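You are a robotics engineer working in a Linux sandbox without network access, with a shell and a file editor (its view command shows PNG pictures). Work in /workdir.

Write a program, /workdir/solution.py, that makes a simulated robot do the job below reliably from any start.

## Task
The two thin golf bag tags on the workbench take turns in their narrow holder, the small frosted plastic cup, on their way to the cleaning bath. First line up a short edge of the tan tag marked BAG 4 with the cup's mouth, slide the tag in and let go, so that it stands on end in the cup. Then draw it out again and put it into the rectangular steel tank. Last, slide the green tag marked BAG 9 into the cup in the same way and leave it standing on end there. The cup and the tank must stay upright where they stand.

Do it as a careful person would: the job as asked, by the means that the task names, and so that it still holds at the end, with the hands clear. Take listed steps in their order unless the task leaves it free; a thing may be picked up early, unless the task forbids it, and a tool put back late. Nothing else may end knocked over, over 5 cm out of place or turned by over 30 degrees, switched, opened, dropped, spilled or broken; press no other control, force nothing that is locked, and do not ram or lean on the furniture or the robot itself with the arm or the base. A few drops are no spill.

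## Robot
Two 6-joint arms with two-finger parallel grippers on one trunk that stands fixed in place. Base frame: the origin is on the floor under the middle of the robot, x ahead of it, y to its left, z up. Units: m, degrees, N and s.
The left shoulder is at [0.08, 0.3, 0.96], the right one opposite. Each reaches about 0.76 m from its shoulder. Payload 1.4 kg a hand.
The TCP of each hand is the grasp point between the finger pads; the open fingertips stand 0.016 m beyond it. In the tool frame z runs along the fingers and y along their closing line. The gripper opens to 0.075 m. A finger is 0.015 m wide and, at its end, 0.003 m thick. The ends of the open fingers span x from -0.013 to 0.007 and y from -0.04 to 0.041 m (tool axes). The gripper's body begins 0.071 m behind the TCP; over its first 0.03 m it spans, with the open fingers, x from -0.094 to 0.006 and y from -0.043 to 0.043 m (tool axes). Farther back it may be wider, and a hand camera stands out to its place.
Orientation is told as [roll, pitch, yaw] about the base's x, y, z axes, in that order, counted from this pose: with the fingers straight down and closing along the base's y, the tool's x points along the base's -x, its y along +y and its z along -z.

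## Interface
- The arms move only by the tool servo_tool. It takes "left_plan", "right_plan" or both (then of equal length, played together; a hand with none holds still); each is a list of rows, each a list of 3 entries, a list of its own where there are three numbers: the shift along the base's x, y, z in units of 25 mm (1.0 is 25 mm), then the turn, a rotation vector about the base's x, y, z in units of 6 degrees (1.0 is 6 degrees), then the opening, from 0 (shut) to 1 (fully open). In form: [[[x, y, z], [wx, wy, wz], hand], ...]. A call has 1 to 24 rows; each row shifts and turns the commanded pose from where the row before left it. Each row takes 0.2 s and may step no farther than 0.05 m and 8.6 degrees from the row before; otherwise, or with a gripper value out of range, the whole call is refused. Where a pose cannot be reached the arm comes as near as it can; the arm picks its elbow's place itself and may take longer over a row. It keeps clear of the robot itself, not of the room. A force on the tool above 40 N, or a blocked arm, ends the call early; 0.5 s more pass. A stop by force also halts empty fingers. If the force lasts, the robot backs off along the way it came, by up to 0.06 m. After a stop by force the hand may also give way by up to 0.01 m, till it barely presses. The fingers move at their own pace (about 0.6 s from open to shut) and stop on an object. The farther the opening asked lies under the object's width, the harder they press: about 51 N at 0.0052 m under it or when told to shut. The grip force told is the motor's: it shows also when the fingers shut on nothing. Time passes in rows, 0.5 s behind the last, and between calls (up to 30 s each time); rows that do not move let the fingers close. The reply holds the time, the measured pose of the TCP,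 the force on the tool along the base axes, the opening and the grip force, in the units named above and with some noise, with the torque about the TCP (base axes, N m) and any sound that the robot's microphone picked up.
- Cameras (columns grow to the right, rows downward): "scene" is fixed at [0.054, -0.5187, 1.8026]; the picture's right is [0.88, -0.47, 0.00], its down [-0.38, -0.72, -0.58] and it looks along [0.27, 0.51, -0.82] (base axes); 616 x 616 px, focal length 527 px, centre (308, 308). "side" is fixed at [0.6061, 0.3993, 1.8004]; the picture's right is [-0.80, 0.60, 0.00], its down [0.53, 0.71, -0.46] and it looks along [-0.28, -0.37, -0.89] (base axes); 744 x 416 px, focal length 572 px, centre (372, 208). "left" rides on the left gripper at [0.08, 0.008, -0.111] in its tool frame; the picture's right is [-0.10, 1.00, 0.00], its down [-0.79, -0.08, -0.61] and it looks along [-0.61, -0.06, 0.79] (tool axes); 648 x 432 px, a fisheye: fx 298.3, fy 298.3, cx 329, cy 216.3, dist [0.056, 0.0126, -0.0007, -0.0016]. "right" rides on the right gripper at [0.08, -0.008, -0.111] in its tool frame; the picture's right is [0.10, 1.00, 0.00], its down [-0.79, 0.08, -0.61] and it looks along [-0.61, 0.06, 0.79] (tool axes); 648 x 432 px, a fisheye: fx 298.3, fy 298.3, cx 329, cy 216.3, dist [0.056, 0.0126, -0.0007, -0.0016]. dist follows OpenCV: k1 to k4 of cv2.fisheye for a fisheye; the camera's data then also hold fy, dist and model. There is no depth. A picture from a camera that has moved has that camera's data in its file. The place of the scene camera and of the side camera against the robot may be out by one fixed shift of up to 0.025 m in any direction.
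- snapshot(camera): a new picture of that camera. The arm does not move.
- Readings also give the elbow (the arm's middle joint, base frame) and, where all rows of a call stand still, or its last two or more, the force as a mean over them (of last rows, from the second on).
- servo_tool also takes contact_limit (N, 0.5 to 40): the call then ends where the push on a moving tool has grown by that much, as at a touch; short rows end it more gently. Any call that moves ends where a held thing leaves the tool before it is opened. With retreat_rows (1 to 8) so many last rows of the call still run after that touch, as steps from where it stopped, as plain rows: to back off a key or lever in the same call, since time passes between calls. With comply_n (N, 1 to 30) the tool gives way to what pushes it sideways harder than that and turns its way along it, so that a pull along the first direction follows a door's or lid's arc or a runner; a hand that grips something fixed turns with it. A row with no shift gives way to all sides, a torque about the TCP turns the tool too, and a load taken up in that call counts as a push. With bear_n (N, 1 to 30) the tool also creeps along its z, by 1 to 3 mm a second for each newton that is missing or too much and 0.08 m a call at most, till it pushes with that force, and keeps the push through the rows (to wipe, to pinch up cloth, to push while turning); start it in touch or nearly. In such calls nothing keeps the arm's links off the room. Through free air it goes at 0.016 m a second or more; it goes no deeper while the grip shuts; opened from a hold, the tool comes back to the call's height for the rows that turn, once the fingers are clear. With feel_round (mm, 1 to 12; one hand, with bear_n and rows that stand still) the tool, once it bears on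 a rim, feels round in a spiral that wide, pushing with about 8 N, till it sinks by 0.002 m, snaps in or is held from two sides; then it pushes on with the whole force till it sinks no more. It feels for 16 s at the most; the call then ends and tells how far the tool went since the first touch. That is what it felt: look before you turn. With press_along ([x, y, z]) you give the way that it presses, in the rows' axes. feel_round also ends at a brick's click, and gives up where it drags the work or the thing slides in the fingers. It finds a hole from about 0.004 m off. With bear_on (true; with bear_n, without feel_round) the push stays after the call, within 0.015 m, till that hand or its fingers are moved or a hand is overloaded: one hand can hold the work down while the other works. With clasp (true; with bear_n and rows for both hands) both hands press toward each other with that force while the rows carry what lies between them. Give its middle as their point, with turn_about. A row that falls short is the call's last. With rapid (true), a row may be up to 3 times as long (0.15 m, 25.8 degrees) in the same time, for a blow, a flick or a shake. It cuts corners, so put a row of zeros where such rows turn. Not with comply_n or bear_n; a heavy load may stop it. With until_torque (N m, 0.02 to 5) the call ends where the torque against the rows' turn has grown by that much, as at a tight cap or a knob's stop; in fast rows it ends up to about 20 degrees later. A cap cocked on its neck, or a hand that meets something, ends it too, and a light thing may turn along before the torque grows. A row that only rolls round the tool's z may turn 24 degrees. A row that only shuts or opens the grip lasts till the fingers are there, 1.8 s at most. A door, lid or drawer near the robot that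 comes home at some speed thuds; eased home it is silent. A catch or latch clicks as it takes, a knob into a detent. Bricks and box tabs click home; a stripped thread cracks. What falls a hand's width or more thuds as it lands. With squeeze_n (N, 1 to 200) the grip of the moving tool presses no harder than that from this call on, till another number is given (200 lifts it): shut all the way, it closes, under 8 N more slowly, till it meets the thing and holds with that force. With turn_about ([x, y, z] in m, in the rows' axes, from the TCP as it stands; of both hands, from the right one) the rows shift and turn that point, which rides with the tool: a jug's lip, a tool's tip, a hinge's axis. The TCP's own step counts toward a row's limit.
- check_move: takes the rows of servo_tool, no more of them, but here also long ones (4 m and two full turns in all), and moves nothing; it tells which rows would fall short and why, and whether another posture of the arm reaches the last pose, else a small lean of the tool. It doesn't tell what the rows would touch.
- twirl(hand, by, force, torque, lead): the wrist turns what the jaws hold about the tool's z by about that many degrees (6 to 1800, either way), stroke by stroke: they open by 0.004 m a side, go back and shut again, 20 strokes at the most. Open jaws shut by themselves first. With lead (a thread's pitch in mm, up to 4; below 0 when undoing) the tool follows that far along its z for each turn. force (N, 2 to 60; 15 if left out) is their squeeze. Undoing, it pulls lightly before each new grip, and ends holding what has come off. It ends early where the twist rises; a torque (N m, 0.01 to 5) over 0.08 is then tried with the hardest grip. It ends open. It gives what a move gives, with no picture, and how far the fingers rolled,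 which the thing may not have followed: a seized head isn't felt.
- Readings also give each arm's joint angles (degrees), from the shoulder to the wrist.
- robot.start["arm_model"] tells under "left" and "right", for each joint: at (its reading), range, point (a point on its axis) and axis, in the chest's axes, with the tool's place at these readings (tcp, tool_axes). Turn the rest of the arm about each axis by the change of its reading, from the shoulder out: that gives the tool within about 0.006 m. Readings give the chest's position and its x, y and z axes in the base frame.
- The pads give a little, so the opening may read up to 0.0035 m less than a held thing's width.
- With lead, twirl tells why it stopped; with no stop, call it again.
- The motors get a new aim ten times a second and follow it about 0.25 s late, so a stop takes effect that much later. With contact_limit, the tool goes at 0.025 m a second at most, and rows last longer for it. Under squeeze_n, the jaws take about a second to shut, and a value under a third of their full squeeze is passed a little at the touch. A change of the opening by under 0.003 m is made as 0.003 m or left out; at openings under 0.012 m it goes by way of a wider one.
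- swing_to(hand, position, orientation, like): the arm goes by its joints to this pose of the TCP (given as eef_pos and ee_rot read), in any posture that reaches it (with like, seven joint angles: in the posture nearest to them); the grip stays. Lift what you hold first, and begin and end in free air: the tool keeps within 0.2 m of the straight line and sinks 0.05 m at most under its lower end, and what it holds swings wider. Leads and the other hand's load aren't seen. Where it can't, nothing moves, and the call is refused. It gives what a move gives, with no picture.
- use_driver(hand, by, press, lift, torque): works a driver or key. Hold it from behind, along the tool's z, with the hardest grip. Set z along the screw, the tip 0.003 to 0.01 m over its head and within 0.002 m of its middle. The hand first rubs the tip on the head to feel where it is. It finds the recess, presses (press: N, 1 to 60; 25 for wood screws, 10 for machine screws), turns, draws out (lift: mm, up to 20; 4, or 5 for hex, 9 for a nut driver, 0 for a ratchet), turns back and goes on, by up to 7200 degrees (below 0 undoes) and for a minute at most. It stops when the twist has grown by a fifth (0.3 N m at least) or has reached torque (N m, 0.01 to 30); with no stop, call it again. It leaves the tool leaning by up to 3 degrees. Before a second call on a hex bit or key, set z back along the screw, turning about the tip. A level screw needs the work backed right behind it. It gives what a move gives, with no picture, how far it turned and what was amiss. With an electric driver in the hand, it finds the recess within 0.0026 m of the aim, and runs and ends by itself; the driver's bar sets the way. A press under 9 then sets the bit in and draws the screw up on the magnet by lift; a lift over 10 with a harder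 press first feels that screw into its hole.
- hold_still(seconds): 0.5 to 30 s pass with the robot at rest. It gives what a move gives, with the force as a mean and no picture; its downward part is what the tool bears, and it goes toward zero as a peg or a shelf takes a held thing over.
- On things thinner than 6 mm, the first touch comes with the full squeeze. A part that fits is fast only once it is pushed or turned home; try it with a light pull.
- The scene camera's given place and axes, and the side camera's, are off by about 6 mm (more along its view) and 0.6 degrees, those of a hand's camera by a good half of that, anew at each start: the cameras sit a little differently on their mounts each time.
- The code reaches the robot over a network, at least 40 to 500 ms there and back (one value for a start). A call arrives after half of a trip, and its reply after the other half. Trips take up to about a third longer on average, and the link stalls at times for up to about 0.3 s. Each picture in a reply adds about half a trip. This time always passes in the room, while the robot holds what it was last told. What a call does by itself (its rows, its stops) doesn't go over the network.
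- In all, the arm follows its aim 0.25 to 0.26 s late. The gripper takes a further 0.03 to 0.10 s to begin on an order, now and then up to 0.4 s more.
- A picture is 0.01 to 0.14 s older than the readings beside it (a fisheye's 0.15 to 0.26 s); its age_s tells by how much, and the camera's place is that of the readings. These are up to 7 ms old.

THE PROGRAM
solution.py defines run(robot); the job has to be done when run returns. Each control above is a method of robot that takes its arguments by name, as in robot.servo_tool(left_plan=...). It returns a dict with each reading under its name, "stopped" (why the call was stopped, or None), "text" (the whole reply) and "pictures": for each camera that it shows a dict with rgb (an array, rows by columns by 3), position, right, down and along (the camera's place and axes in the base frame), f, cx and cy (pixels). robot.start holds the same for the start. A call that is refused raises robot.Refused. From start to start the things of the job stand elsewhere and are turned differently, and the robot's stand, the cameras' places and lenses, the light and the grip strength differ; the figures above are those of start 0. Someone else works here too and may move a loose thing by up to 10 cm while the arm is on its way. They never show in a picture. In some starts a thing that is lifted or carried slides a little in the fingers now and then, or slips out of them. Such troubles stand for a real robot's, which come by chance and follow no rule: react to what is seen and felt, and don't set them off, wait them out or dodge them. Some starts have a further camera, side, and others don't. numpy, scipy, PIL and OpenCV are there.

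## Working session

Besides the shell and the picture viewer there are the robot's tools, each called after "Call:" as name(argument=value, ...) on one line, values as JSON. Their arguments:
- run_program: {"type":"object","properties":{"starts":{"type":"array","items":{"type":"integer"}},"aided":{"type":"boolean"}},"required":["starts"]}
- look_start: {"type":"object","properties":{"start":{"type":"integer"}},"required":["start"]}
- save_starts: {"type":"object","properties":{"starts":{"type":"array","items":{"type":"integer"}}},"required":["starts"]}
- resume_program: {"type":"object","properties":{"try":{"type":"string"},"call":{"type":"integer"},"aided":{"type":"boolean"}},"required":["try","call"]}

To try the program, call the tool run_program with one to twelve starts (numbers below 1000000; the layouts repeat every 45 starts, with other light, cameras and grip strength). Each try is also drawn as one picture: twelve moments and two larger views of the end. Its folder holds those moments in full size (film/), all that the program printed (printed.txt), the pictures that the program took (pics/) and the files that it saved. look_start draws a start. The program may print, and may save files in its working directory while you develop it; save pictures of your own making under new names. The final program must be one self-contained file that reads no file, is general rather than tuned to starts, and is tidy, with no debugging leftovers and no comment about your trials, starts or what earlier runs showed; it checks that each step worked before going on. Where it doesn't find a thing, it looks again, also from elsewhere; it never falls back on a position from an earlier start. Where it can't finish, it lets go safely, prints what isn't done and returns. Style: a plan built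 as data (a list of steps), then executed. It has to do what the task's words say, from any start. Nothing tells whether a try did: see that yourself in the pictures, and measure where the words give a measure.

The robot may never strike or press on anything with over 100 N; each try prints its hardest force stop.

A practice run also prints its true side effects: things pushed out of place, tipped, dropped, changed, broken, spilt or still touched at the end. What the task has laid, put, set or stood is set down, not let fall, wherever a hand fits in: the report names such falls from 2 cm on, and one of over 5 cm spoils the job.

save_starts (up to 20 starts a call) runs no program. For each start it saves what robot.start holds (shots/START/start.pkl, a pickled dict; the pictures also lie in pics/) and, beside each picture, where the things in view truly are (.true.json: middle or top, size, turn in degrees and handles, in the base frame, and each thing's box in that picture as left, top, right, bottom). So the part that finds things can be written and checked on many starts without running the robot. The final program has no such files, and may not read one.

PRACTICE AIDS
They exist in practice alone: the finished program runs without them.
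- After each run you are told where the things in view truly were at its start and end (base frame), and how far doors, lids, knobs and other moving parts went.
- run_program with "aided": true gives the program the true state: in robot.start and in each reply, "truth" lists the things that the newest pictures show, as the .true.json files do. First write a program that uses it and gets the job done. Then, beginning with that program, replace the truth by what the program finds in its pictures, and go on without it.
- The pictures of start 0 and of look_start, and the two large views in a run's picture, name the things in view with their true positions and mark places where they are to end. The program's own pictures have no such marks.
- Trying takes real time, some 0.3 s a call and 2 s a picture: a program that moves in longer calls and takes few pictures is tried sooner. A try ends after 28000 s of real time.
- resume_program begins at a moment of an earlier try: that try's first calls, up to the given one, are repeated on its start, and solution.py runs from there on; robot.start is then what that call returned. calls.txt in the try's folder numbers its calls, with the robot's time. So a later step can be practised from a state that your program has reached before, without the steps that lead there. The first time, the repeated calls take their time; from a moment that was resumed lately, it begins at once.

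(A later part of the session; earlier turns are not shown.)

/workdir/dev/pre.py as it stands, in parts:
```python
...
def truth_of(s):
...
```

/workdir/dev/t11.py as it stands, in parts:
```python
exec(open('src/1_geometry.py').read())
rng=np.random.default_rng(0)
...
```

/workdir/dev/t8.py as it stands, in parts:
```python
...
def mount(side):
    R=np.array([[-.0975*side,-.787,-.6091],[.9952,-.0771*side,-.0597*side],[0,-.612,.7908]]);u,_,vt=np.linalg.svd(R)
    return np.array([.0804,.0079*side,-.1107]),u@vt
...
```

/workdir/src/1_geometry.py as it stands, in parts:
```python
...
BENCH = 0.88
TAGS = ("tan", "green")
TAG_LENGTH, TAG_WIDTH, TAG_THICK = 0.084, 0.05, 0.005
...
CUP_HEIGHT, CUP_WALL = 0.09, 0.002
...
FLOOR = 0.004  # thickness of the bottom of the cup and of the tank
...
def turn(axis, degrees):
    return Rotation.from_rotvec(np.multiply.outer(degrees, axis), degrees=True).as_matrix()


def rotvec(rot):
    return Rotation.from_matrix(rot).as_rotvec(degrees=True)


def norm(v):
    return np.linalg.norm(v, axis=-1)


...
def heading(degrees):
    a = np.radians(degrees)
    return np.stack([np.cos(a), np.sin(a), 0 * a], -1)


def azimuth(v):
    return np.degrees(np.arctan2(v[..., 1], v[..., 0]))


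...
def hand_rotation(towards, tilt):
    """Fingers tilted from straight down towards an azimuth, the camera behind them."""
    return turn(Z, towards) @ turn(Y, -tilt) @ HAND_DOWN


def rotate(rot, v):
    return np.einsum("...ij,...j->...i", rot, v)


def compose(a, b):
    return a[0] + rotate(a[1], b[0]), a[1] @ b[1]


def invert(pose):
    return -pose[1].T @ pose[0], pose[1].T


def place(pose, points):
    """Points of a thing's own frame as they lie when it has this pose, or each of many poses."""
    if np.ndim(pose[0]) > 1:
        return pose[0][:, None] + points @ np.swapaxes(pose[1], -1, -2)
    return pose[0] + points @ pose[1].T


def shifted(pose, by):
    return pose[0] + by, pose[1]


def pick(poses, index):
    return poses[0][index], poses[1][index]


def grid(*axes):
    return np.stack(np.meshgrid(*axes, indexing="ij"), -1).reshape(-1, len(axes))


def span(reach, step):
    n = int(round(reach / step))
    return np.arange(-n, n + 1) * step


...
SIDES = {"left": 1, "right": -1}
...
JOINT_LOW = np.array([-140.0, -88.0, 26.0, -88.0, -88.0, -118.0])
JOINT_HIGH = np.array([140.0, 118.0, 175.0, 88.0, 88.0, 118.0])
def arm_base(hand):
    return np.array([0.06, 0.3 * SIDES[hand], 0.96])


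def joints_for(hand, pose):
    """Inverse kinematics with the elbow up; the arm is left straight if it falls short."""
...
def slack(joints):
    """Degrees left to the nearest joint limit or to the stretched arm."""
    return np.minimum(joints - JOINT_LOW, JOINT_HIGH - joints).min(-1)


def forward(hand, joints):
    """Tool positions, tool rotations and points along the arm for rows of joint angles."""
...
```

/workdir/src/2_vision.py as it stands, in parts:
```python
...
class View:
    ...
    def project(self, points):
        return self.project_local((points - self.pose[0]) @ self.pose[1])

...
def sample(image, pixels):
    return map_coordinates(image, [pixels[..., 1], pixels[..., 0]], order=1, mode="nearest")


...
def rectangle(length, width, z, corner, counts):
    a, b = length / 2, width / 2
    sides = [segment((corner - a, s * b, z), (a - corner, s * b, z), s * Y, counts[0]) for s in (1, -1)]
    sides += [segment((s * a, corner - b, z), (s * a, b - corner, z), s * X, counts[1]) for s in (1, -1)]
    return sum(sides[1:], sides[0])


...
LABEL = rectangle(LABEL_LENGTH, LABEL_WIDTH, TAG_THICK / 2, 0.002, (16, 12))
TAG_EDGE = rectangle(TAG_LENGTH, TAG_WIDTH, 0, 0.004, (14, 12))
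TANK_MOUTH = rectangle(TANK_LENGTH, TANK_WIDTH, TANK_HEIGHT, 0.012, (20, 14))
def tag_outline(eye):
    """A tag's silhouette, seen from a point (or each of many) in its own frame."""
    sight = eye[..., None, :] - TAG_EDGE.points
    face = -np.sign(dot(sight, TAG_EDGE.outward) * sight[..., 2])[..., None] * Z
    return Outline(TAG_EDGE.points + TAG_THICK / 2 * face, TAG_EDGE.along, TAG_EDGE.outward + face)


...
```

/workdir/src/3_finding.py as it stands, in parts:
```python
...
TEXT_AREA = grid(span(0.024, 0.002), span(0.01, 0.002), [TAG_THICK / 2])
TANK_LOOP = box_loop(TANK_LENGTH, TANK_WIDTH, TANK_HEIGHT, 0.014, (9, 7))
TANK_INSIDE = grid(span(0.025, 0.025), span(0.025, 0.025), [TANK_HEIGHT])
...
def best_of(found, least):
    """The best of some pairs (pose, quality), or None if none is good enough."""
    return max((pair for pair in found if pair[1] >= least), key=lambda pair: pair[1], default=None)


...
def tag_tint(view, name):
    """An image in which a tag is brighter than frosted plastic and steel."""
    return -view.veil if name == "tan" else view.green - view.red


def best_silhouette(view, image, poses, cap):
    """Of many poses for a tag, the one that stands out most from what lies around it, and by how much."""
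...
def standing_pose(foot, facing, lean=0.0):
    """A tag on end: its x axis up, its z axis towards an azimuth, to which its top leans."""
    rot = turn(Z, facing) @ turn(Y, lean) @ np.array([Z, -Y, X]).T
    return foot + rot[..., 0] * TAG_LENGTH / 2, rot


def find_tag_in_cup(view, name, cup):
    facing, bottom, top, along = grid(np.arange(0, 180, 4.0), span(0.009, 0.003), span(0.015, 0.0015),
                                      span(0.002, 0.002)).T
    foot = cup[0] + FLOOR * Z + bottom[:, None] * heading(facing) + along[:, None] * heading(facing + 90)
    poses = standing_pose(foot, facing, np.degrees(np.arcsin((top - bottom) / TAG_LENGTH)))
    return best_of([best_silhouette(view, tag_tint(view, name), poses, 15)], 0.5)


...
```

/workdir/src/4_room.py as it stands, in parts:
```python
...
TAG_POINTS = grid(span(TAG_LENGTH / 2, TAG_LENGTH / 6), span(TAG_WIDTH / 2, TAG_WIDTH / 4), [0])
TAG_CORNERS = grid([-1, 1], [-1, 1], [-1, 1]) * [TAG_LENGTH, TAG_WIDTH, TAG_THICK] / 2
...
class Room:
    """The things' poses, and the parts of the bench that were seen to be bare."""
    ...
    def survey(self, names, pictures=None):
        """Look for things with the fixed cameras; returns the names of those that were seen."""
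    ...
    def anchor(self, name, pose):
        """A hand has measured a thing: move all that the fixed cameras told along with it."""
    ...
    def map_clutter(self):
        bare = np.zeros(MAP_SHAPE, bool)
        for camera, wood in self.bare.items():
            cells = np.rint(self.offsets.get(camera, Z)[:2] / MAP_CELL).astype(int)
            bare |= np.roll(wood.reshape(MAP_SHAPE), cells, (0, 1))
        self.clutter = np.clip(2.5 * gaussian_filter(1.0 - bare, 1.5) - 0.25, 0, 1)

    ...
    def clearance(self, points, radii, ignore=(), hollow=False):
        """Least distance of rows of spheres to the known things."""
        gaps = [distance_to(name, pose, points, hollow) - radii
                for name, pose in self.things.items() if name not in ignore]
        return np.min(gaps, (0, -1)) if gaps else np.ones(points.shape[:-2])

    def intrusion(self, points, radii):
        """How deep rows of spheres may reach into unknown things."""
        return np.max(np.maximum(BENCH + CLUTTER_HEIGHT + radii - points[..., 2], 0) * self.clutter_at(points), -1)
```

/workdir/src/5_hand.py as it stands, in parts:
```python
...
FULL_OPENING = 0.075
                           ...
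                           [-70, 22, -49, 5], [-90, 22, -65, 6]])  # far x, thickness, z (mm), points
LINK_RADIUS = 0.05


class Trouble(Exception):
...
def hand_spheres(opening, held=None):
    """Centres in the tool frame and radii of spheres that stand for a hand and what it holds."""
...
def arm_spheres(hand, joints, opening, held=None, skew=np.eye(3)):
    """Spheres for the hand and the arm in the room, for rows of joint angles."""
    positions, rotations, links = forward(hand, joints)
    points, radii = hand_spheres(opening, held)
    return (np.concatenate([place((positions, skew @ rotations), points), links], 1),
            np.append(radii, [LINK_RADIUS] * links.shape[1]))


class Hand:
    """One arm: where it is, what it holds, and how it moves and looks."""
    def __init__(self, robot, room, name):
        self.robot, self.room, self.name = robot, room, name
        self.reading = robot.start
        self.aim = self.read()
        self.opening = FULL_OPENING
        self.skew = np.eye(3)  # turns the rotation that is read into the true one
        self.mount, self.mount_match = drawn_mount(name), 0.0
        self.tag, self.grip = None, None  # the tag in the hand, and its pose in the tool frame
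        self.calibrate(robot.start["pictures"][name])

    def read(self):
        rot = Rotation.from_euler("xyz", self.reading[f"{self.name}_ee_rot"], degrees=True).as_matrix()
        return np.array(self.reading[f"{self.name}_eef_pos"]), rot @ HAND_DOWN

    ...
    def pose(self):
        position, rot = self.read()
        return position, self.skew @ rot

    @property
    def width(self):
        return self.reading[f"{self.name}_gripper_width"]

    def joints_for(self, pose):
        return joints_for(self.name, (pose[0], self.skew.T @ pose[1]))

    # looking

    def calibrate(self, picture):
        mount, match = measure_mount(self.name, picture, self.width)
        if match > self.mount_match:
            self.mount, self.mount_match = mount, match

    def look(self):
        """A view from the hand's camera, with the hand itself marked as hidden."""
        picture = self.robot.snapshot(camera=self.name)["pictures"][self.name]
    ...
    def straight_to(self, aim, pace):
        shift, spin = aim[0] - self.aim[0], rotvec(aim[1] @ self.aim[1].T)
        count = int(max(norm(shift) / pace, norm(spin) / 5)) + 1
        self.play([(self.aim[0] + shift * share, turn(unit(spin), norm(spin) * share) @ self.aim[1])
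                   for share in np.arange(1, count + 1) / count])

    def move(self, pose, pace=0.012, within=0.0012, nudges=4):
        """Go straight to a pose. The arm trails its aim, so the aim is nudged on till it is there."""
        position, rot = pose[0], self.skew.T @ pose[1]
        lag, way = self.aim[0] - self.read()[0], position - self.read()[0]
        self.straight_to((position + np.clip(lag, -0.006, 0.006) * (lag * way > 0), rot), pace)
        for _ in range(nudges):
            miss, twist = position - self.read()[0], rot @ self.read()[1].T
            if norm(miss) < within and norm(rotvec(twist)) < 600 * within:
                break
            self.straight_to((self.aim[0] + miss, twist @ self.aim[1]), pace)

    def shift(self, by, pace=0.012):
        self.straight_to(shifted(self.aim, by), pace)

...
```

```bash
cd /workdir; python3 - <<'EOF'
def sub(f,a,b):
    s=open(f).read();assert a in s,(f,a);open(f,'w').write(s.replace(a,b))
sub('src/2_vision.py','TAG_EDGE = rectangle(TAG_LENGTH, TAG_WIDTH, 0, 0.004, (14, 12))','TAG_EDGE = rectangle(TAG_LENGTH - 0.001, TAG_WIDTH - 0.001, 0, 0.004, (14, 12))  # the edges are rounded')
sub('src/2_vision.py','TAG_EDGE.points + TAG_THICK / 2 * face','TAG_EDGE.points + 0.4 * TAG_THICK * face')
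sub('src/3_finding.py','''    return best_of([best_silhouette(view, tag_tint(view, name), poses, 15)], 0.5)
''','''    pose, score = best_silhouette(view, tag_tint(view, name), poses, 15)
    top = view.project(place(pose, TAG_TOP))
    red, green, blue = (np.median(sample(image, top)) for image in (view.red, view.green, view.blue))
    coloured = red > green > 1.3 * blue if name == "tan" else green > 1.2 * max(red, blue)
    return (pose, score) if coloured and score > 0.4 else None
''')
sub('src/3_finding.py','TANK_LOOP =','TAG_TOP = grid([TAG_LENGTH / 2 - 0.002], span(0.018, 0.003), [0])\nTANK_LOOP =')
s=open('src/5_hand.py').read()
a=s.index('    def move(');b=s.index('    def shift(')
s=s[:a]+'''    def move(self, pose, pace=0.012, nudges=2, within=0.0015):
        """Go straight to a pose and, if it is in free air, nudge the arm on till it is there.

        Friction keeps each joint short of its aim, so the aim leads by as much as it last trailed.
        """
        wanted = self.joints_for(pose)
        for _ in range(1 + nudges):
            way = wanted - joints_for(self.name, self.read())
            aim = wanted + self.lead.mean(0) + np.ptp(self.lead, axis=0) / 2 * np.clip(way / 0.2, -1, 1)
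            self.straight_to(pick(forward(self.name, aim), 0), pace)
            if nudges:
                trail = np.clip(aim - joints_for(self.name, self.read()), -MOST_LEAD, MOST_LEAD)
                self.lead += 0.6 * (trail - self.lead) * [way < -0.2, way > 0.2]
            if norm(pose[0] - self.pose[0]) < within and norm(rotvec(pose[1] @ self.pose[1].T)) < 600 * within:
                break

'''+s[b:]
s=s.replace('''LINK_RADIUS = 0.05
''','''LINK_RADIUS = 0.05
FIRST_LEAD, MOST_LEAD = np.array([0.08, 0.55, 0.4, 0.35, 0.25, 0.2]), 1.6  # degrees, joint by joint
''').replace('''        self.opening = FULL_OPENING
''','''        self.opening = FULL_OPENING
        self.lead = np.array([-FIRST_LEAD, FIRST_LEAD])  # for joints that turn backwards and forwards
''').replace('''    # looking
''','''    def strain(self, poses, opening, held=None, ignore=(), hollow=False, wanted=0.03):
        """A cost for each of many poses: high near joint limits and things, infinite beyond them."""
        joints = self.joints_for(poses)
        cost, usable = np.full(len(joints), np.inf), slack(joints) > 1
        if usable.any():
            points, radii = arm_spheres(self.name, joints[usable], opening, held, self.skew)
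            bulky = radii > 0.01
            gap = np.minimum(self.room.clearance(points, radii, ignore, hollow),
                             (points[:, bulky, 2] - radii[bulky]).min(1) - BENCH)
            cost[usable] = (0.1 * np.maximum(16 - slack(joints[usable]), 0) ** 2
                            + 60 * np.maximum(1 - gap / wanted, 0) ** 2 + np.where(gap > 0.003, 0, np.inf)
                            + 300 * self.room.intrusion(points, radii))
        return cost

    # looking
''')
open('src/5_hand.py','w').write(s)
sub('src/1_geometry.py','''    return -pose[1].T @ pose[0], pose[1].T
''','''    back = np.swapaxes(pose[1], -1, -2)
    return -rotate(back, pose[0]), back
''')
EOF
cat > src/6_planning.py <<'EOF'

# ---------------------------------------------------------------- where the hands must be

TIP_CORNERS = np.array([[-0.005, 0, 0.0165], [0.006, 0, 0.0165]])
FLARE = 43  # degrees by which a finger widens on the side away from the camera
PINCH_OPENING, DRAW_OPENING = 0.066, 0.026
END_LEAN, END_GRIP = -20, 0.036  # the hand's tilt, and its tips' distance from the tag's middle
PINCH_TILTS = END_LEAN, 0, 15, 30, 45, 55
DRAW_TILTS = 10, 20, 30, 40, 50, 60
ENTRY_DEPTH, DRAW_DEPTH = 0.011, 0.02
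SAFE_HEIGHT = BENCH + 0.125


def fingertips_at(point, rot):
    """The hand's pose that has the middle of its tips over a point, their lowest corner level with it."""
    corners = TIP_CORNERS @ np.swapaxes(rot, -1, -2)
    return point - corners.mean(-2) * [1, 1, 0] - corners[..., 2].min(-1)[..., None] * Z, rot


def pinch_pose(tag, tilt):
    """The hand at the long edges of a lying tag: at the end of its x axis if it leans back."""
    towards = azimuth(tag[1][..., 0])
    along = END_GRIP if tilt == END_LEAN else 0
    return fingertips_at(tag[0] + along * heading(towards) - TAG_THICK / 2 * Z, hand_rotation(towards, tilt))


def pinch_grip(tilt):
    return invert(pinch_pose((np.zeros(3), np.eye(3)), tilt))


def over_cup(grip, cup, towards, height, back=0.0):
    """The hand's pose that hangs its tag on end, with the lower edge this high over the cup's rim."""
    foot = cup[0] + (CUP_HEIGHT + height) * Z - back * heading(towards)
    return compose(standing_pose(foot, towards + 180), invert(grip))


def insertion_depth(grip):
    """How far a tag can go into the cup with the fingers still clear of the rim."""
    overhang = TAG_LENGTH / 2 + place(invert(grip), TIP_CORNERS)[:, 0].min()
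    return min(overhang - 0.0025, CUP_HEIGHT - FLOOR)


def draw_pose(cup, towards, tilt, depth, aside=0.0):
    """The hand with its tips this deep in the cup, and the fingers centred in the mouth."""
    ahead = max(depth, 0) / 2 * (np.tan(np.radians(tilt)) - np.tan(np.radians(FLARE - tilt)))
    point = cup[0] + (CUP_HEIGHT - depth) * Z + ahead * heading(towards) + aside
    return fingertips_at(point, hand_rotation(towards, tilt))


def draw_grip(tilt):
    cup = np.zeros(3), np.eye(3)
    return compose(invert(draw_pose(cup, 0.0, tilt, DRAW_DEPTH)), standing_pose(FLOOR * Z, 90.0))


def cheapest(costs, *columns):
    """The lowest of some costs, and the entries of the columns that go with it."""
    best = np.argmin(costs)
    return (costs[best], *(column[best] for column in columns))


def plan_look(hand, target, near=None, aside=(0,), distances=(0.25, 0.29)):
    """A pose in free air from which the hand's camera has a point in clear sight."""
    radial = azimuth(target - arm_base(hand.name))
    towards, tilt, distance, side = grid(radial + span(75, 15), range(0, 70, 10), distances, aside).T
    rot = hand_rotation(towards, tilt)
    ray = turn(X, -side) @ turn(Y, -17) @ Z
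    poses = target - rotate(rot, hand.mount[0] + distance[:, None] * ray), rot
    points, radii = hand_spheres(hand.opening, hand.grip)
    lowest = (place(poses, points)[..., 2] - radii).min(1)
    costs = hand.strain(poses, hand.opening, hand.grip, wanted=0.05) + 2000 * np.maximum(SAFE_HEIGHT - lowest, 0)
    near = hand_rotation(radial, 20) if near is None else near
    cost, *pose = cheapest(costs + 0.3 * norm(rotvec(rot @ near.T)), *poses)
    return cost, tuple(pose)


def insertion_costs(hand, grip, towards):
    cup = hand.room.things["cup"]
    deep = over_cup(grip, cup, towards, -insertion_depth(grip))
    return (hand.strain(deep, PINCH_OPENING, ignore=["cup"])
            + hand.strain(over_cup(grip, cup, towards, 0.02, back=0.04), PINCH_OPENING, grip, ignore=["cup"]))


def draw_costs(hand, towards, tilt):
    deep = draw_pose(hand.room.things["cup"], towards, tilt, DRAW_DEPTH)
    return (hand.strain(deep, DRAW_OPENING, ignore=["cup", *TAGS])
            + hand.strain(shifted(deep, 0.1 * Z), DRAW_OPENING, ignore=["cup", *TAGS])
            + 0.03 * max(tilt - 30, 0) ** 2 + plan_laying(hand, draw_grip(tilt))[0])


def plan_draw(hands, facing):
    """The cost, hand, tilt and azimuth for drawing a tag that faces this way."""
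    towards = facing + grid([-90, 90], span(5, 5)).sum(1)
    askew = 0.3 * np.tile(span(5, 5), 2) ** 2
    options = [(*cheapest(draw_costs(hand, towards, tilt) + askew, towards), hand, tilt)
               for hand in hands for tilt in DRAW_TILTS]
    cost, towards, hand, tilt = min(options, key=lambda option: option[0])
    return cost, hand, tilt, towards


def redraw_costs(hands):
    """What it would cost to draw a tag out again, for each of the azimuths to insert it by."""
    costs = np.min([draw_costs(hand, AZIMUTHS, tilt) for hand in hands for tilt in DRAW_TILTS], 0)
    quarter = len(AZIMUTHS) // 4
    costs = np.minimum(np.minimum(np.roll(costs, quarter), np.roll(costs, -quarter)), 1000)
    return (np.roll(costs, 1) + costs + np.roll(costs, -1)) / 3


AZIMUTHS = np.arange(-180.0, 180.0, 5.0)


def plan_laying(hand, grip):
    """The cost and the hand's pose for setting the tag that it holds on the tank's floor."""
    tank = hand.room.things["tank"]
    radial = azimuth(tank[0] - arm_base(hand.name))
    towards, tilt, roll, x, y = grid(radial + span(60, 15), range(0, 75, 15), [0], span(0.02, 0.02), span(0.015, 0.015)).T
    rot = turn(Z, towards) @ turn(X, roll) @ hand_rotation(0, tilt)
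    corners = place(grip, TAG_CORNERS) @ np.swapaxes(rot, 1, 2)
    middle = rotate(rot, grip[0])
    height = middle[:, 2] - corners[..., 2].min(1)
    poses = place(tank, np.stack([x, y, FLOOR + height], 1)) - middle, rot
    costs = hand.strain(poses, 0.02, grip, ignore=["tan"], hollow=True, wanted=0.02) + 1000 * height
    cost, *pose = cheapest(costs, *poses)
    return cost, tuple(pose)


def pinch_costs(hand, tags, tilt, name):
    poses = pinch_pose(tags, tilt)
    return (hand.strain(poses, PINCH_OPENING, ignore=[name], wanted=0.025)
            + hand.strain(shifted(poses, 0.04 * Z), PINCH_OPENING, ignore=[name], wanted=0.025))


def both_ends(tag):
    return np.array([tag[0], tag[0]]), turn(Z, azimuth(tag[1][:, 0]) + np.array([0, 180]))
EOF
cat > dev/t25.py <<'EOF'
exec(open('dev/pre.py').read())
class Rb: pass
def world(s):
    st,T=truth_of(s);rb=Rb();rb.start=st;room=Room(rb)
    cache=f'/workdir/dev/room{s}.pkl'
    if os.path.exists(cache): room.__dict__.update(pickle.load(open(cache,'rb')))
    else:
        room.survey(['tan','green','cup','tank'],st['pictures'])
        if 'cup' in room.things: room.anchor('cup',(T['cup'][0],np.eye(3)))
        room.map_clutter()
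        pickle.dump({k:v for k,v in room.__dict__.items() if k!='robot'},open(cache,'wb'))
    for n in T:
        if n!='other' and n not in room.things: room.things[n]=(np.append(T[n][0][:2],BENCH+(.0025 if n in TAGS else 0)),turn(Z,T[n][1]))
    Hand.calibrate=lambda s,p:None
    return room,[Hand(rb,room,n) for n in SIDES],T
if __name__=='__main__':
  for s in range(int(sys.argv[1]),int(sys.argv[2])):
    room,hands,T=world(s);t=time.time();o=f'{s:2d}'
    re=redraw_costs(hands)
    for h in hands:
        c=insertion_costs(h,pinch_grip(END_LEAN),AZIMUTHS)
        o+=f' | {h.name[0]} ins {c.min():4.0f} +draw {(c+re).min():4.0f}'
        for n in TAGS:
            cs=[pinch_costs(h,both_ends(room.things[n]),tl,n).min() for tl in PINCH_TILTS]
            o+=f' {n[0]} {cs[0]:4.0f}/{min(cs[1:]):4.0f}'
    print(o,f'{time.time()-t:.1f}s',flush=True)
EOF
export OMP_NUM_THREADS=1; (python3 dev/t25.py 0 23 > dev/o1.txt 2>&1 &  python3 dev/t25.py 23 45 > dev/o2.txt 2>&1; wait); cat dev/o1.txt dev/o2.txt
```

```text
 0 | l ins    0 +draw   83 t   15/   0 g  inf/ inf | r ins    0 +draw   47 t  inf/   0 g   51/  50 0.4s
 1 | l ins    0 +draw   48 t  inf/   0 g  inf/  12 | r ins    0 +draw   42 t   13/   0 g   92/   1 0.5s
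 2 | l ins    0 +draw   58 t   15/   0 g  inf/ inf | r ins    0 +draw   44 t  inf/   0 g  inf/   0 0.4s
 3 | l ins    0 +draw   51 t  inf/ inf g  inf/ inf | r ins    0 +draw   55 t  inf/   0 g  inf/  46 0.4s
 4 | l ins    0 +draw   48 t  inf/   0 g  inf/ inf | r ins    0 +draw   42 t    0/   0 g    9/   0 0.5s
 5 | l ins    0 +draw   46 t  inf/   0 g  inf/  28 | r ins    0 +draw   42 t  inf/   0 g  inf/   6 0.4s
 6 | l ins    0 +draw   45 t  inf/   0 g  inf/ inf | r ins    0 +draw   46 t    0/   0 g    6/   0 0.5s
 7 | l ins    0 +draw   58 t  inf/ inf g  inf/ inf | r ins    0 +draw   56 t  inf/   0 g  inf/   0 0.4s
 8 | l ins    0 +draw   51 t    1/   0 g  inf/ inf | r ins    0 +draw   51 t  inf/   0 g  inf/  24 0.5s
 9 | l ins    0 +draw   51 t  inf/  28 g  inf/ inf | r ins    0 +draw   47 t  inf/   0 g  inf/  45 0.5s
10 | l ins    0 +draw  116 t  inf/ inf g  inf/ inf | r ins    0 +draw   79 t    0/   0 g   26/   0 0.5s
11 | l ins    0 +draw   47 t  inf/   0 g  inf/ inf | r ins    0 +draw   47 t    0/   0 g  inf/  26 0.4s
12 | l ins    0 +draw   65 t  inf/ inf g  inf/ inf | r ins    0 +draw   63 t  inf/  19 g   46/  11 0.4s
13 | l ins    0 +draw   93 t  inf/ inf g  inf/ inf | r ins    0 +draw   56 t   26/   0 g  inf/   0 0.3s
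14 | l ins    0 +draw   56 t  inf/  28 g  inf/ inf | r ins    0 +draw   50 t  inf/   0 g  inf/   0 0.4s
15 | l ins    0 +draw   51 t  inf/  28 g  inf/ inf | r ins    0 +draw   52 t    1/   0 g   53/  46 0.4s
16 | l ins    0 +draw   42 t  inf/ inf g  inf/ inf | r ins    0 +draw   42 t   18/   7 g  inf/   7 0.4s
17 | l ins    0 +draw   47 t  inf/   1 g  inf/ inf | r ins    0 +draw   47 t    0/   0 g  inf/   0 0.5s
18 | l ins    0 +draw   58 t   10/  10 g  inf/ inf | r ins    0 +draw   58 t  inf/   0 g  inf/   0 0.4s
19 | l ins    0 +draw   52 t  inf/ inf g  inf/ inf | r ins    0 +draw   47 t  inf/   0 g  inf/   0 0.4s
20 | l ins    0 +draw 1000 t  inf/ inf g  inf/ inf | r ins    0 +draw  398 t  inf/   0 g  inf/   1 0.4s
21 | l ins    0 +draw   52 t  inf/  16 g  inf/  29 | r ins    0 +draw   47 t    0/   0 g    0/   0 0.5s
22 | l ins    0 +draw   56 t  inf/   0 g  inf/ inf | r ins    0 +draw   47 t    0/   0 g  inf/   0 0.2s
23 | l ins    0 +draw   44 t  inf/ inf g  inf/ inf | r ins    0 +draw   42 t  inf/   0 g  inf/   0 0.4s
24 | l ins    0 +draw   47 t  inf/ inf g  inf/ inf | r ins    0 +draw   47 t   12/   3 g   30/   3 0.5s
25 | l ins    0 +draw   69 t  inf/  28 g  inf/  30 | r ins    0 +draw   47 t    0/   0 g  inf/   0 0.5s
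26 | l ins    0 +draw   47 t  inf/ inf g  inf/ inf | r ins    0 +draw   47 t  inf/ inf g  inf/   9 0.5s
27 | l ins    0 +draw   59 t  inf/ inf g  inf/ inf | r ins    0 +draw   56 t  inf/   0 g  inf/  15 0.5s
28 | l ins    0 +draw   56 t  inf/ inf g  inf/   0 | r ins    0 +draw   56 t  inf/   0 g  inf/   0 0.5s
29 | l ins    0 +draw   52 t  inf/   0 g  inf/ inf | r ins    0 +draw   45 t  inf/   0 g    4/   0 0.3s
30 | l ins    0 +draw   46 t  inf/  28 g  inf/  52 | r ins    0 +draw   42 t    0/   0 g  inf/ inf 0.3s
31 | l ins    0 +draw   62 t  inf/  28 g  inf/  28 | r ins    0 +draw   53 t  inf/  28 g  inf/   0 0.5s
32 | l ins    0 +draw   47 t  inf/  28 g  inf/ inf | r ins    0 +draw   47 t    0/   0 g   67/   7 0.3s
33 | l ins  inf +draw  inf t  inf/ inf g  inf/ inf | r ins    0 +draw   42 t    0/   1 g  inf/ inf 0.4s
34 | l ins    0 +draw   70 t  inf/  52 g  inf/ inf | r ins    0 +draw   59 t  inf/   0 g  inf/   2 0.4s
35 | l ins   12 +draw   80 t  inf/ inf g  inf/ inf | r ins    0 +draw   47 t  inf/   0 g    0/  23 0.4s
36 | l ins  inf +draw  inf t  inf/ inf g  inf/ inf | r ins    0 +draw   52 t  inf/   0 g  inf/  37 0.4s
37 | l ins    0 +draw   43 t  inf/  28 g  inf/   3 | r ins    0 +draw   42 t   19/   0 g   17/   3 0.4s
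38 | l ins    0 +draw   54 t  inf/ inf g    5/  28 | r ins    0 +draw   56 t    0/   0 g  inf/   0 0.4s
39 | l ins    0 +draw   48 t  inf/   0 g  inf/ inf | r ins    0 +draw   42 t    0/   0 g  inf/  20 0.5s
40 | l ins    0 +draw   47 t  inf/ inf g  inf/ inf | r ins    0 +draw   47 t    0/   0 g  inf/ inf 0.4s
41 | l ins    0 +draw   47 t  inf/ inf g  inf/   0 | r ins    0 +draw   42 t  inf/ inf g    0/   0 0.3s
42 | l ins    0 +draw   52 t  inf/ inf g  inf/  34 | r ins    0 +draw   43 t  inf/   0 g  inf/   0 0.3s
43 | l ins    0 +draw  102 t  inf/ inf g  inf/ inf | r ins    0 +draw   57 t  inf/   0 g  inf/ inf 0.4s
44 | l ins    0 +draw   42 t  inf/  44 g  inf/ inf | r ins    0 +draw   42 t    0/   0 g  inf/ inf 0.4s
```

```bash
cd /workdir; cat > dev/t26.py <<'EOF'
src=open('dev/t25.py').read();exec(src[:src.index("if __name__")])
np.set_printoptions(precision=0)
for s,n in ((26,'tan'),(33,'green'),(40,'green'),(43,'green'),(44,'green'),(30,'green'),(3,'green'),(9,'green')):
    room,hands,T=world(s);tag=room.things[n];print(s,n,tag[0]*1000,azimuth(tag[1][:,0]).round(),{k:(v[0]*1000).round()[:2] for k,v in room.things.items()})
    for h in hands:
        d=tag[0]-arm_base(h.name);best=[]
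        for tl in (-20,-10,0,10,20,30,40,50,60):
            ps=pinch_pose(both_ends(tag),tl);j=h.joints_for(ps);k=slack(j).argmax();pts,r=arm_spheres(h.name,j,.066)
            best.append(f'{tl}:{slack(j)[k]:.0f}(j{np.minimum(j-JOINT_LOW,JOINT_HIGH-j)[k].argmin()},{room.clearance(pts,r,[n])[k]*1000:.0f})')
        print('  ',h.name,int(norm(d[:2])*1000),'az',int((azimuth(tag[1][:,0])-azimuth(d)+90)%180-90),*best)
EOF
python3 dev/t26.py
```

```text
26 tan [ 508. -200.  882.] -2.0 {'tan': array([ 508., -200.]), 'green': array([ 555., -322.]), 'cup': array([ 479., -115.]), 'tank': array([436., 155.])}
   left 671 az 46 -20:-12(j2,-4) -10:-12(j2,-21) 0:-12(j2,-26) 10:-12(j2,-28) 20:-12(j2,-17) 30:-12(j2,-5) 40:-12(j2,-26) 50:-12(j2,-24) 60:-12(j2,-10)
   right 458 az -14 -20:-22(j3,16) -10:-16(j3,4) 0:-2(j3,7) 10:23(j3,-1) 20:41(j3,-3) 30:57(j3,-3) 40:66(j2,-4) 50:53(j2,-3) 60:42(j2,-4)
33 green [ 574. -496.  882.] 134.0 {'tan': array([ 437., -447.]), 'green': array([ 574., -496.]), 'cup': array([ 457., -341.]), 'tank': array([480.,  -1.])}
   left 947 az 11 -20:-16(j3,42) -10:-12(j2,49) 0:-12(j2,54) 10:-12(j2,62) 20:-12(j2,78) 30:-12(j2,63) 40:-12(j2,44) 50:-12(j2,19) 60:-12(j2,-11)
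   right 550 az -24 -20:-19(j3,5) -10:-13(j3,3) 0:-12(j2,9) 10:-12(j2,8) 20:-12(j2,14) 30:31(j2,3) 40:51(j2,-7) 50:65(j4,-12) 60:60(j4,-13)
40 green [583. -90. 882.] 163.0 {'tan': array([ 436., -250.]), 'green': array([583., -90.]), 'cup': array([477., -33.]), 'tank': array([498., 111.])}
   left 652 az 19 -20:-18(j3,-37) -10:-12(j2,-28) 0:-12(j2,-24) 10:-12(j2,-23) 20:-12(j2,-21) 30:-12(j2,-13) 40:-12(j2,-20) 50:24(j2,-23) 60:45(j2,-22)
   right 563 az -38 -20:-14(j5,-25) -10:-12(j2,12) 0:-12(j2,15) 10:-12(j2,0) 20:-12(j2,-21) 30:12(j2,-34) 40:37(j2,-28) 50:53(j2,-23) 60:47(j4,-22)
43 green [ 570. -171.  882.] 4.0 {'tan': array([ 446., -152.]), 'green': array([ 570., -171.]), 'cup': array([565., -90.]), 'tank': array([425.,  74.])}
   left 694 az 46 -20:-12(j2,-0) -10:-12(j2,-31) 0:-12(j2,-21) 10:-12(j2,-1) 20:-12(j2,-1) 30:-12(j2,3) 40:-12(j2,6) 50:-12(j2,1) 60:-12(j2,-20)
   right 526 az -9 -20:-20(j3,1) -10:-14(j3,-1) 0:-12(j2,4) 10:-12(j2,-2) 20:21(j2,-5) 30:46(j2,-5) 40:64(j2,-3) 50:70(j2,-10) 60:59(j2,-30)
44 green [520. -27. 882.] 130.0 {'tan': array([380., -35.]), 'green': array([520., -27.]), 'cup': array([402.,  86.]), 'tank': array([404., 243.])}
   left 564 az -14 -20:-20(j3,-19) -10:-13(j3,-14) 0:-12(j2,-21) 10:-12(j2,-25) 20:-12(j2,-28) 30:26(j2,-27) 40:49(j2,-36) 50:66(j2,-40) 60:71(j2,-41)
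   right 534 az -80 -20:-12(j2,-22) -10:-12(j2,17) 0:-12(j2,34) 10:-12(j2,41) 20:-12(j2,34) 30:-12(j2,-33) 40:-12(j2,-42) 50:-12(j2,-47) 60:-12(j2,-48)
30 green [524. -54. 882.] 113.0 {'tan': array([ 420., -187.]), 'green': array([524., -54.]), 'cup': array([491., 163.]), 'tank': array([502., 337.])}
   left 584 az -29 -20:-18(j3,68) -10:-12(j2,60) 0:-12(j2,49) 10:-12(j2,40) 20:-12(j2,35) 30:-4(j2,35) 40:33(j2,27) 50:52(j2,22) 60:56(j4,21)
   right 525 az 85 -20:-12(j2,32) -10:-12(j2,80) 0:-12(j2,84) 10:-12(j2,84) 20:-12(j2,82) 30:-12(j2,77) 40:-12(j2,70) 50:-13(j3,60) 60:-18(j3,47)
3 green [ 540. -186.  882.] 91.0 {'tan': array([ 458., -291.]), 'green': array([ 540., -186.]), 'cup': array([511., -53.]), 'tank': array([449., 211.])}
   left 683 az -43 -20:-12(j2,-28) -10:-12(j2,31) 0:-12(j2,15) 10:-12(j2,-1) 20:-12(j2,-18) 30:-12(j2,-18) 40:-12(j2,-20) 50:-12(j2,-20) 60:-12(j2,-33)
   right 493 az 77 -20:11(j3,24) -10:11(j3,41) 0:7(j3,17) 10:4(j3,28) 20:9(j3,50) 30:12(j3,53) 40:13(j3,38) 50:13(j3,27) 60:9(j3,24)
9 green [ 496. -142.  882.] 113.0 {'tan': array([ 375., -186.]), 'green': array([ 496., -142.]), 'cup': array([481.,  -2.]), 'tank': array([447., 202.])}
   left 621 az -21 -20:-18(j3,30) -10:-12(j2,14) 0:-12(j2,4) 10:-12(j2,-3) 20:-12(j2,4) 30:-12(j2,-6) 40:14(j2,-20) 50:40(j2,-19) 60:57(j2,-18)
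   right 464 az -86 -20:8(j3,-30) -10:13(j3,-5) 0:13(j3,8) 10:12(j3,1) 20:12(j3,-17) 30:10(j3,-21) 40:7(j3,-20) 50:1(j3,-19) 60:-9(j3,-20)
```

```bash
cd /workdir; cat > dev/t27.py <<'EOF'
src=open('dev/t25.py').read();exec(src[:src.index("if __name__")])
def opts(h,tag,n):
    out=[]
    for skew,op,alongs in ((0,.062,(-.03,-.015,0,.015,.03)),(14,.067,(-.015,0,.015)),(28,.075,(-.01,0,.01))):
        end,sg,al,tl=grid([0,180],[-1,1] if skew else [0],alongs,np.arange(-20,70,10.)).T
        y=azimuth(tag[1][:,0])+end
        ps=fingertips_at(tag[0]+al[:,None]*heading(y)-.0025*Z,hand_rotation(y+sg*skew,tl))
        c=h.strain(ps,op,ignore=[n],wanted=.025)+h.strain(shifted(ps,.04*Z),op,ignore=[n],wanted=.025)
        out.append(c.min())
    return out
rng=np.random.default_rng(0);R=[]
for s in range(45):
    room,hands,T=world(s)
    for n in TAGS:
        c=np.min([opts(h,room.things[n],n) for h in hands],0)
        if c[0]>25: print(s,n,c.round())
        old=room.things[n]
        for k in range(6):
            p=old[0]+rng.uniform(.04,.1)*heading(rng.uniform(0,360));t=(p,turn(Z,rng.uniform(-20,20))@old[1])
            if p[0]<.32 or room.clearance(place(t,TAG_POINTS)[None],0,[n])[0]<.015: continue
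            R.append(np.min([opts(h,t,n) for h in hands],0))
R=np.array(R);print(len(R),np.isinf(R[:,0]).mean(),np.isinf(R[:,:2].min(1)).mean(),np.isinf(R.min(1)).mean())
EOF
python3 dev/t27.py
```

```text
15 green [25. 36. 15.]
26 tan [27. 16. 20.]
30 green [28. 18. 15.]
36 green [31. 16. 10.]
40 green [inf inf  7.]
41 tan [31. 33. 34.]
43 green [27. 39. 27.]
44 green [inf inf 25.]
380 0.05263157894736842 0.02631578947368421 0.015789473684210527
```

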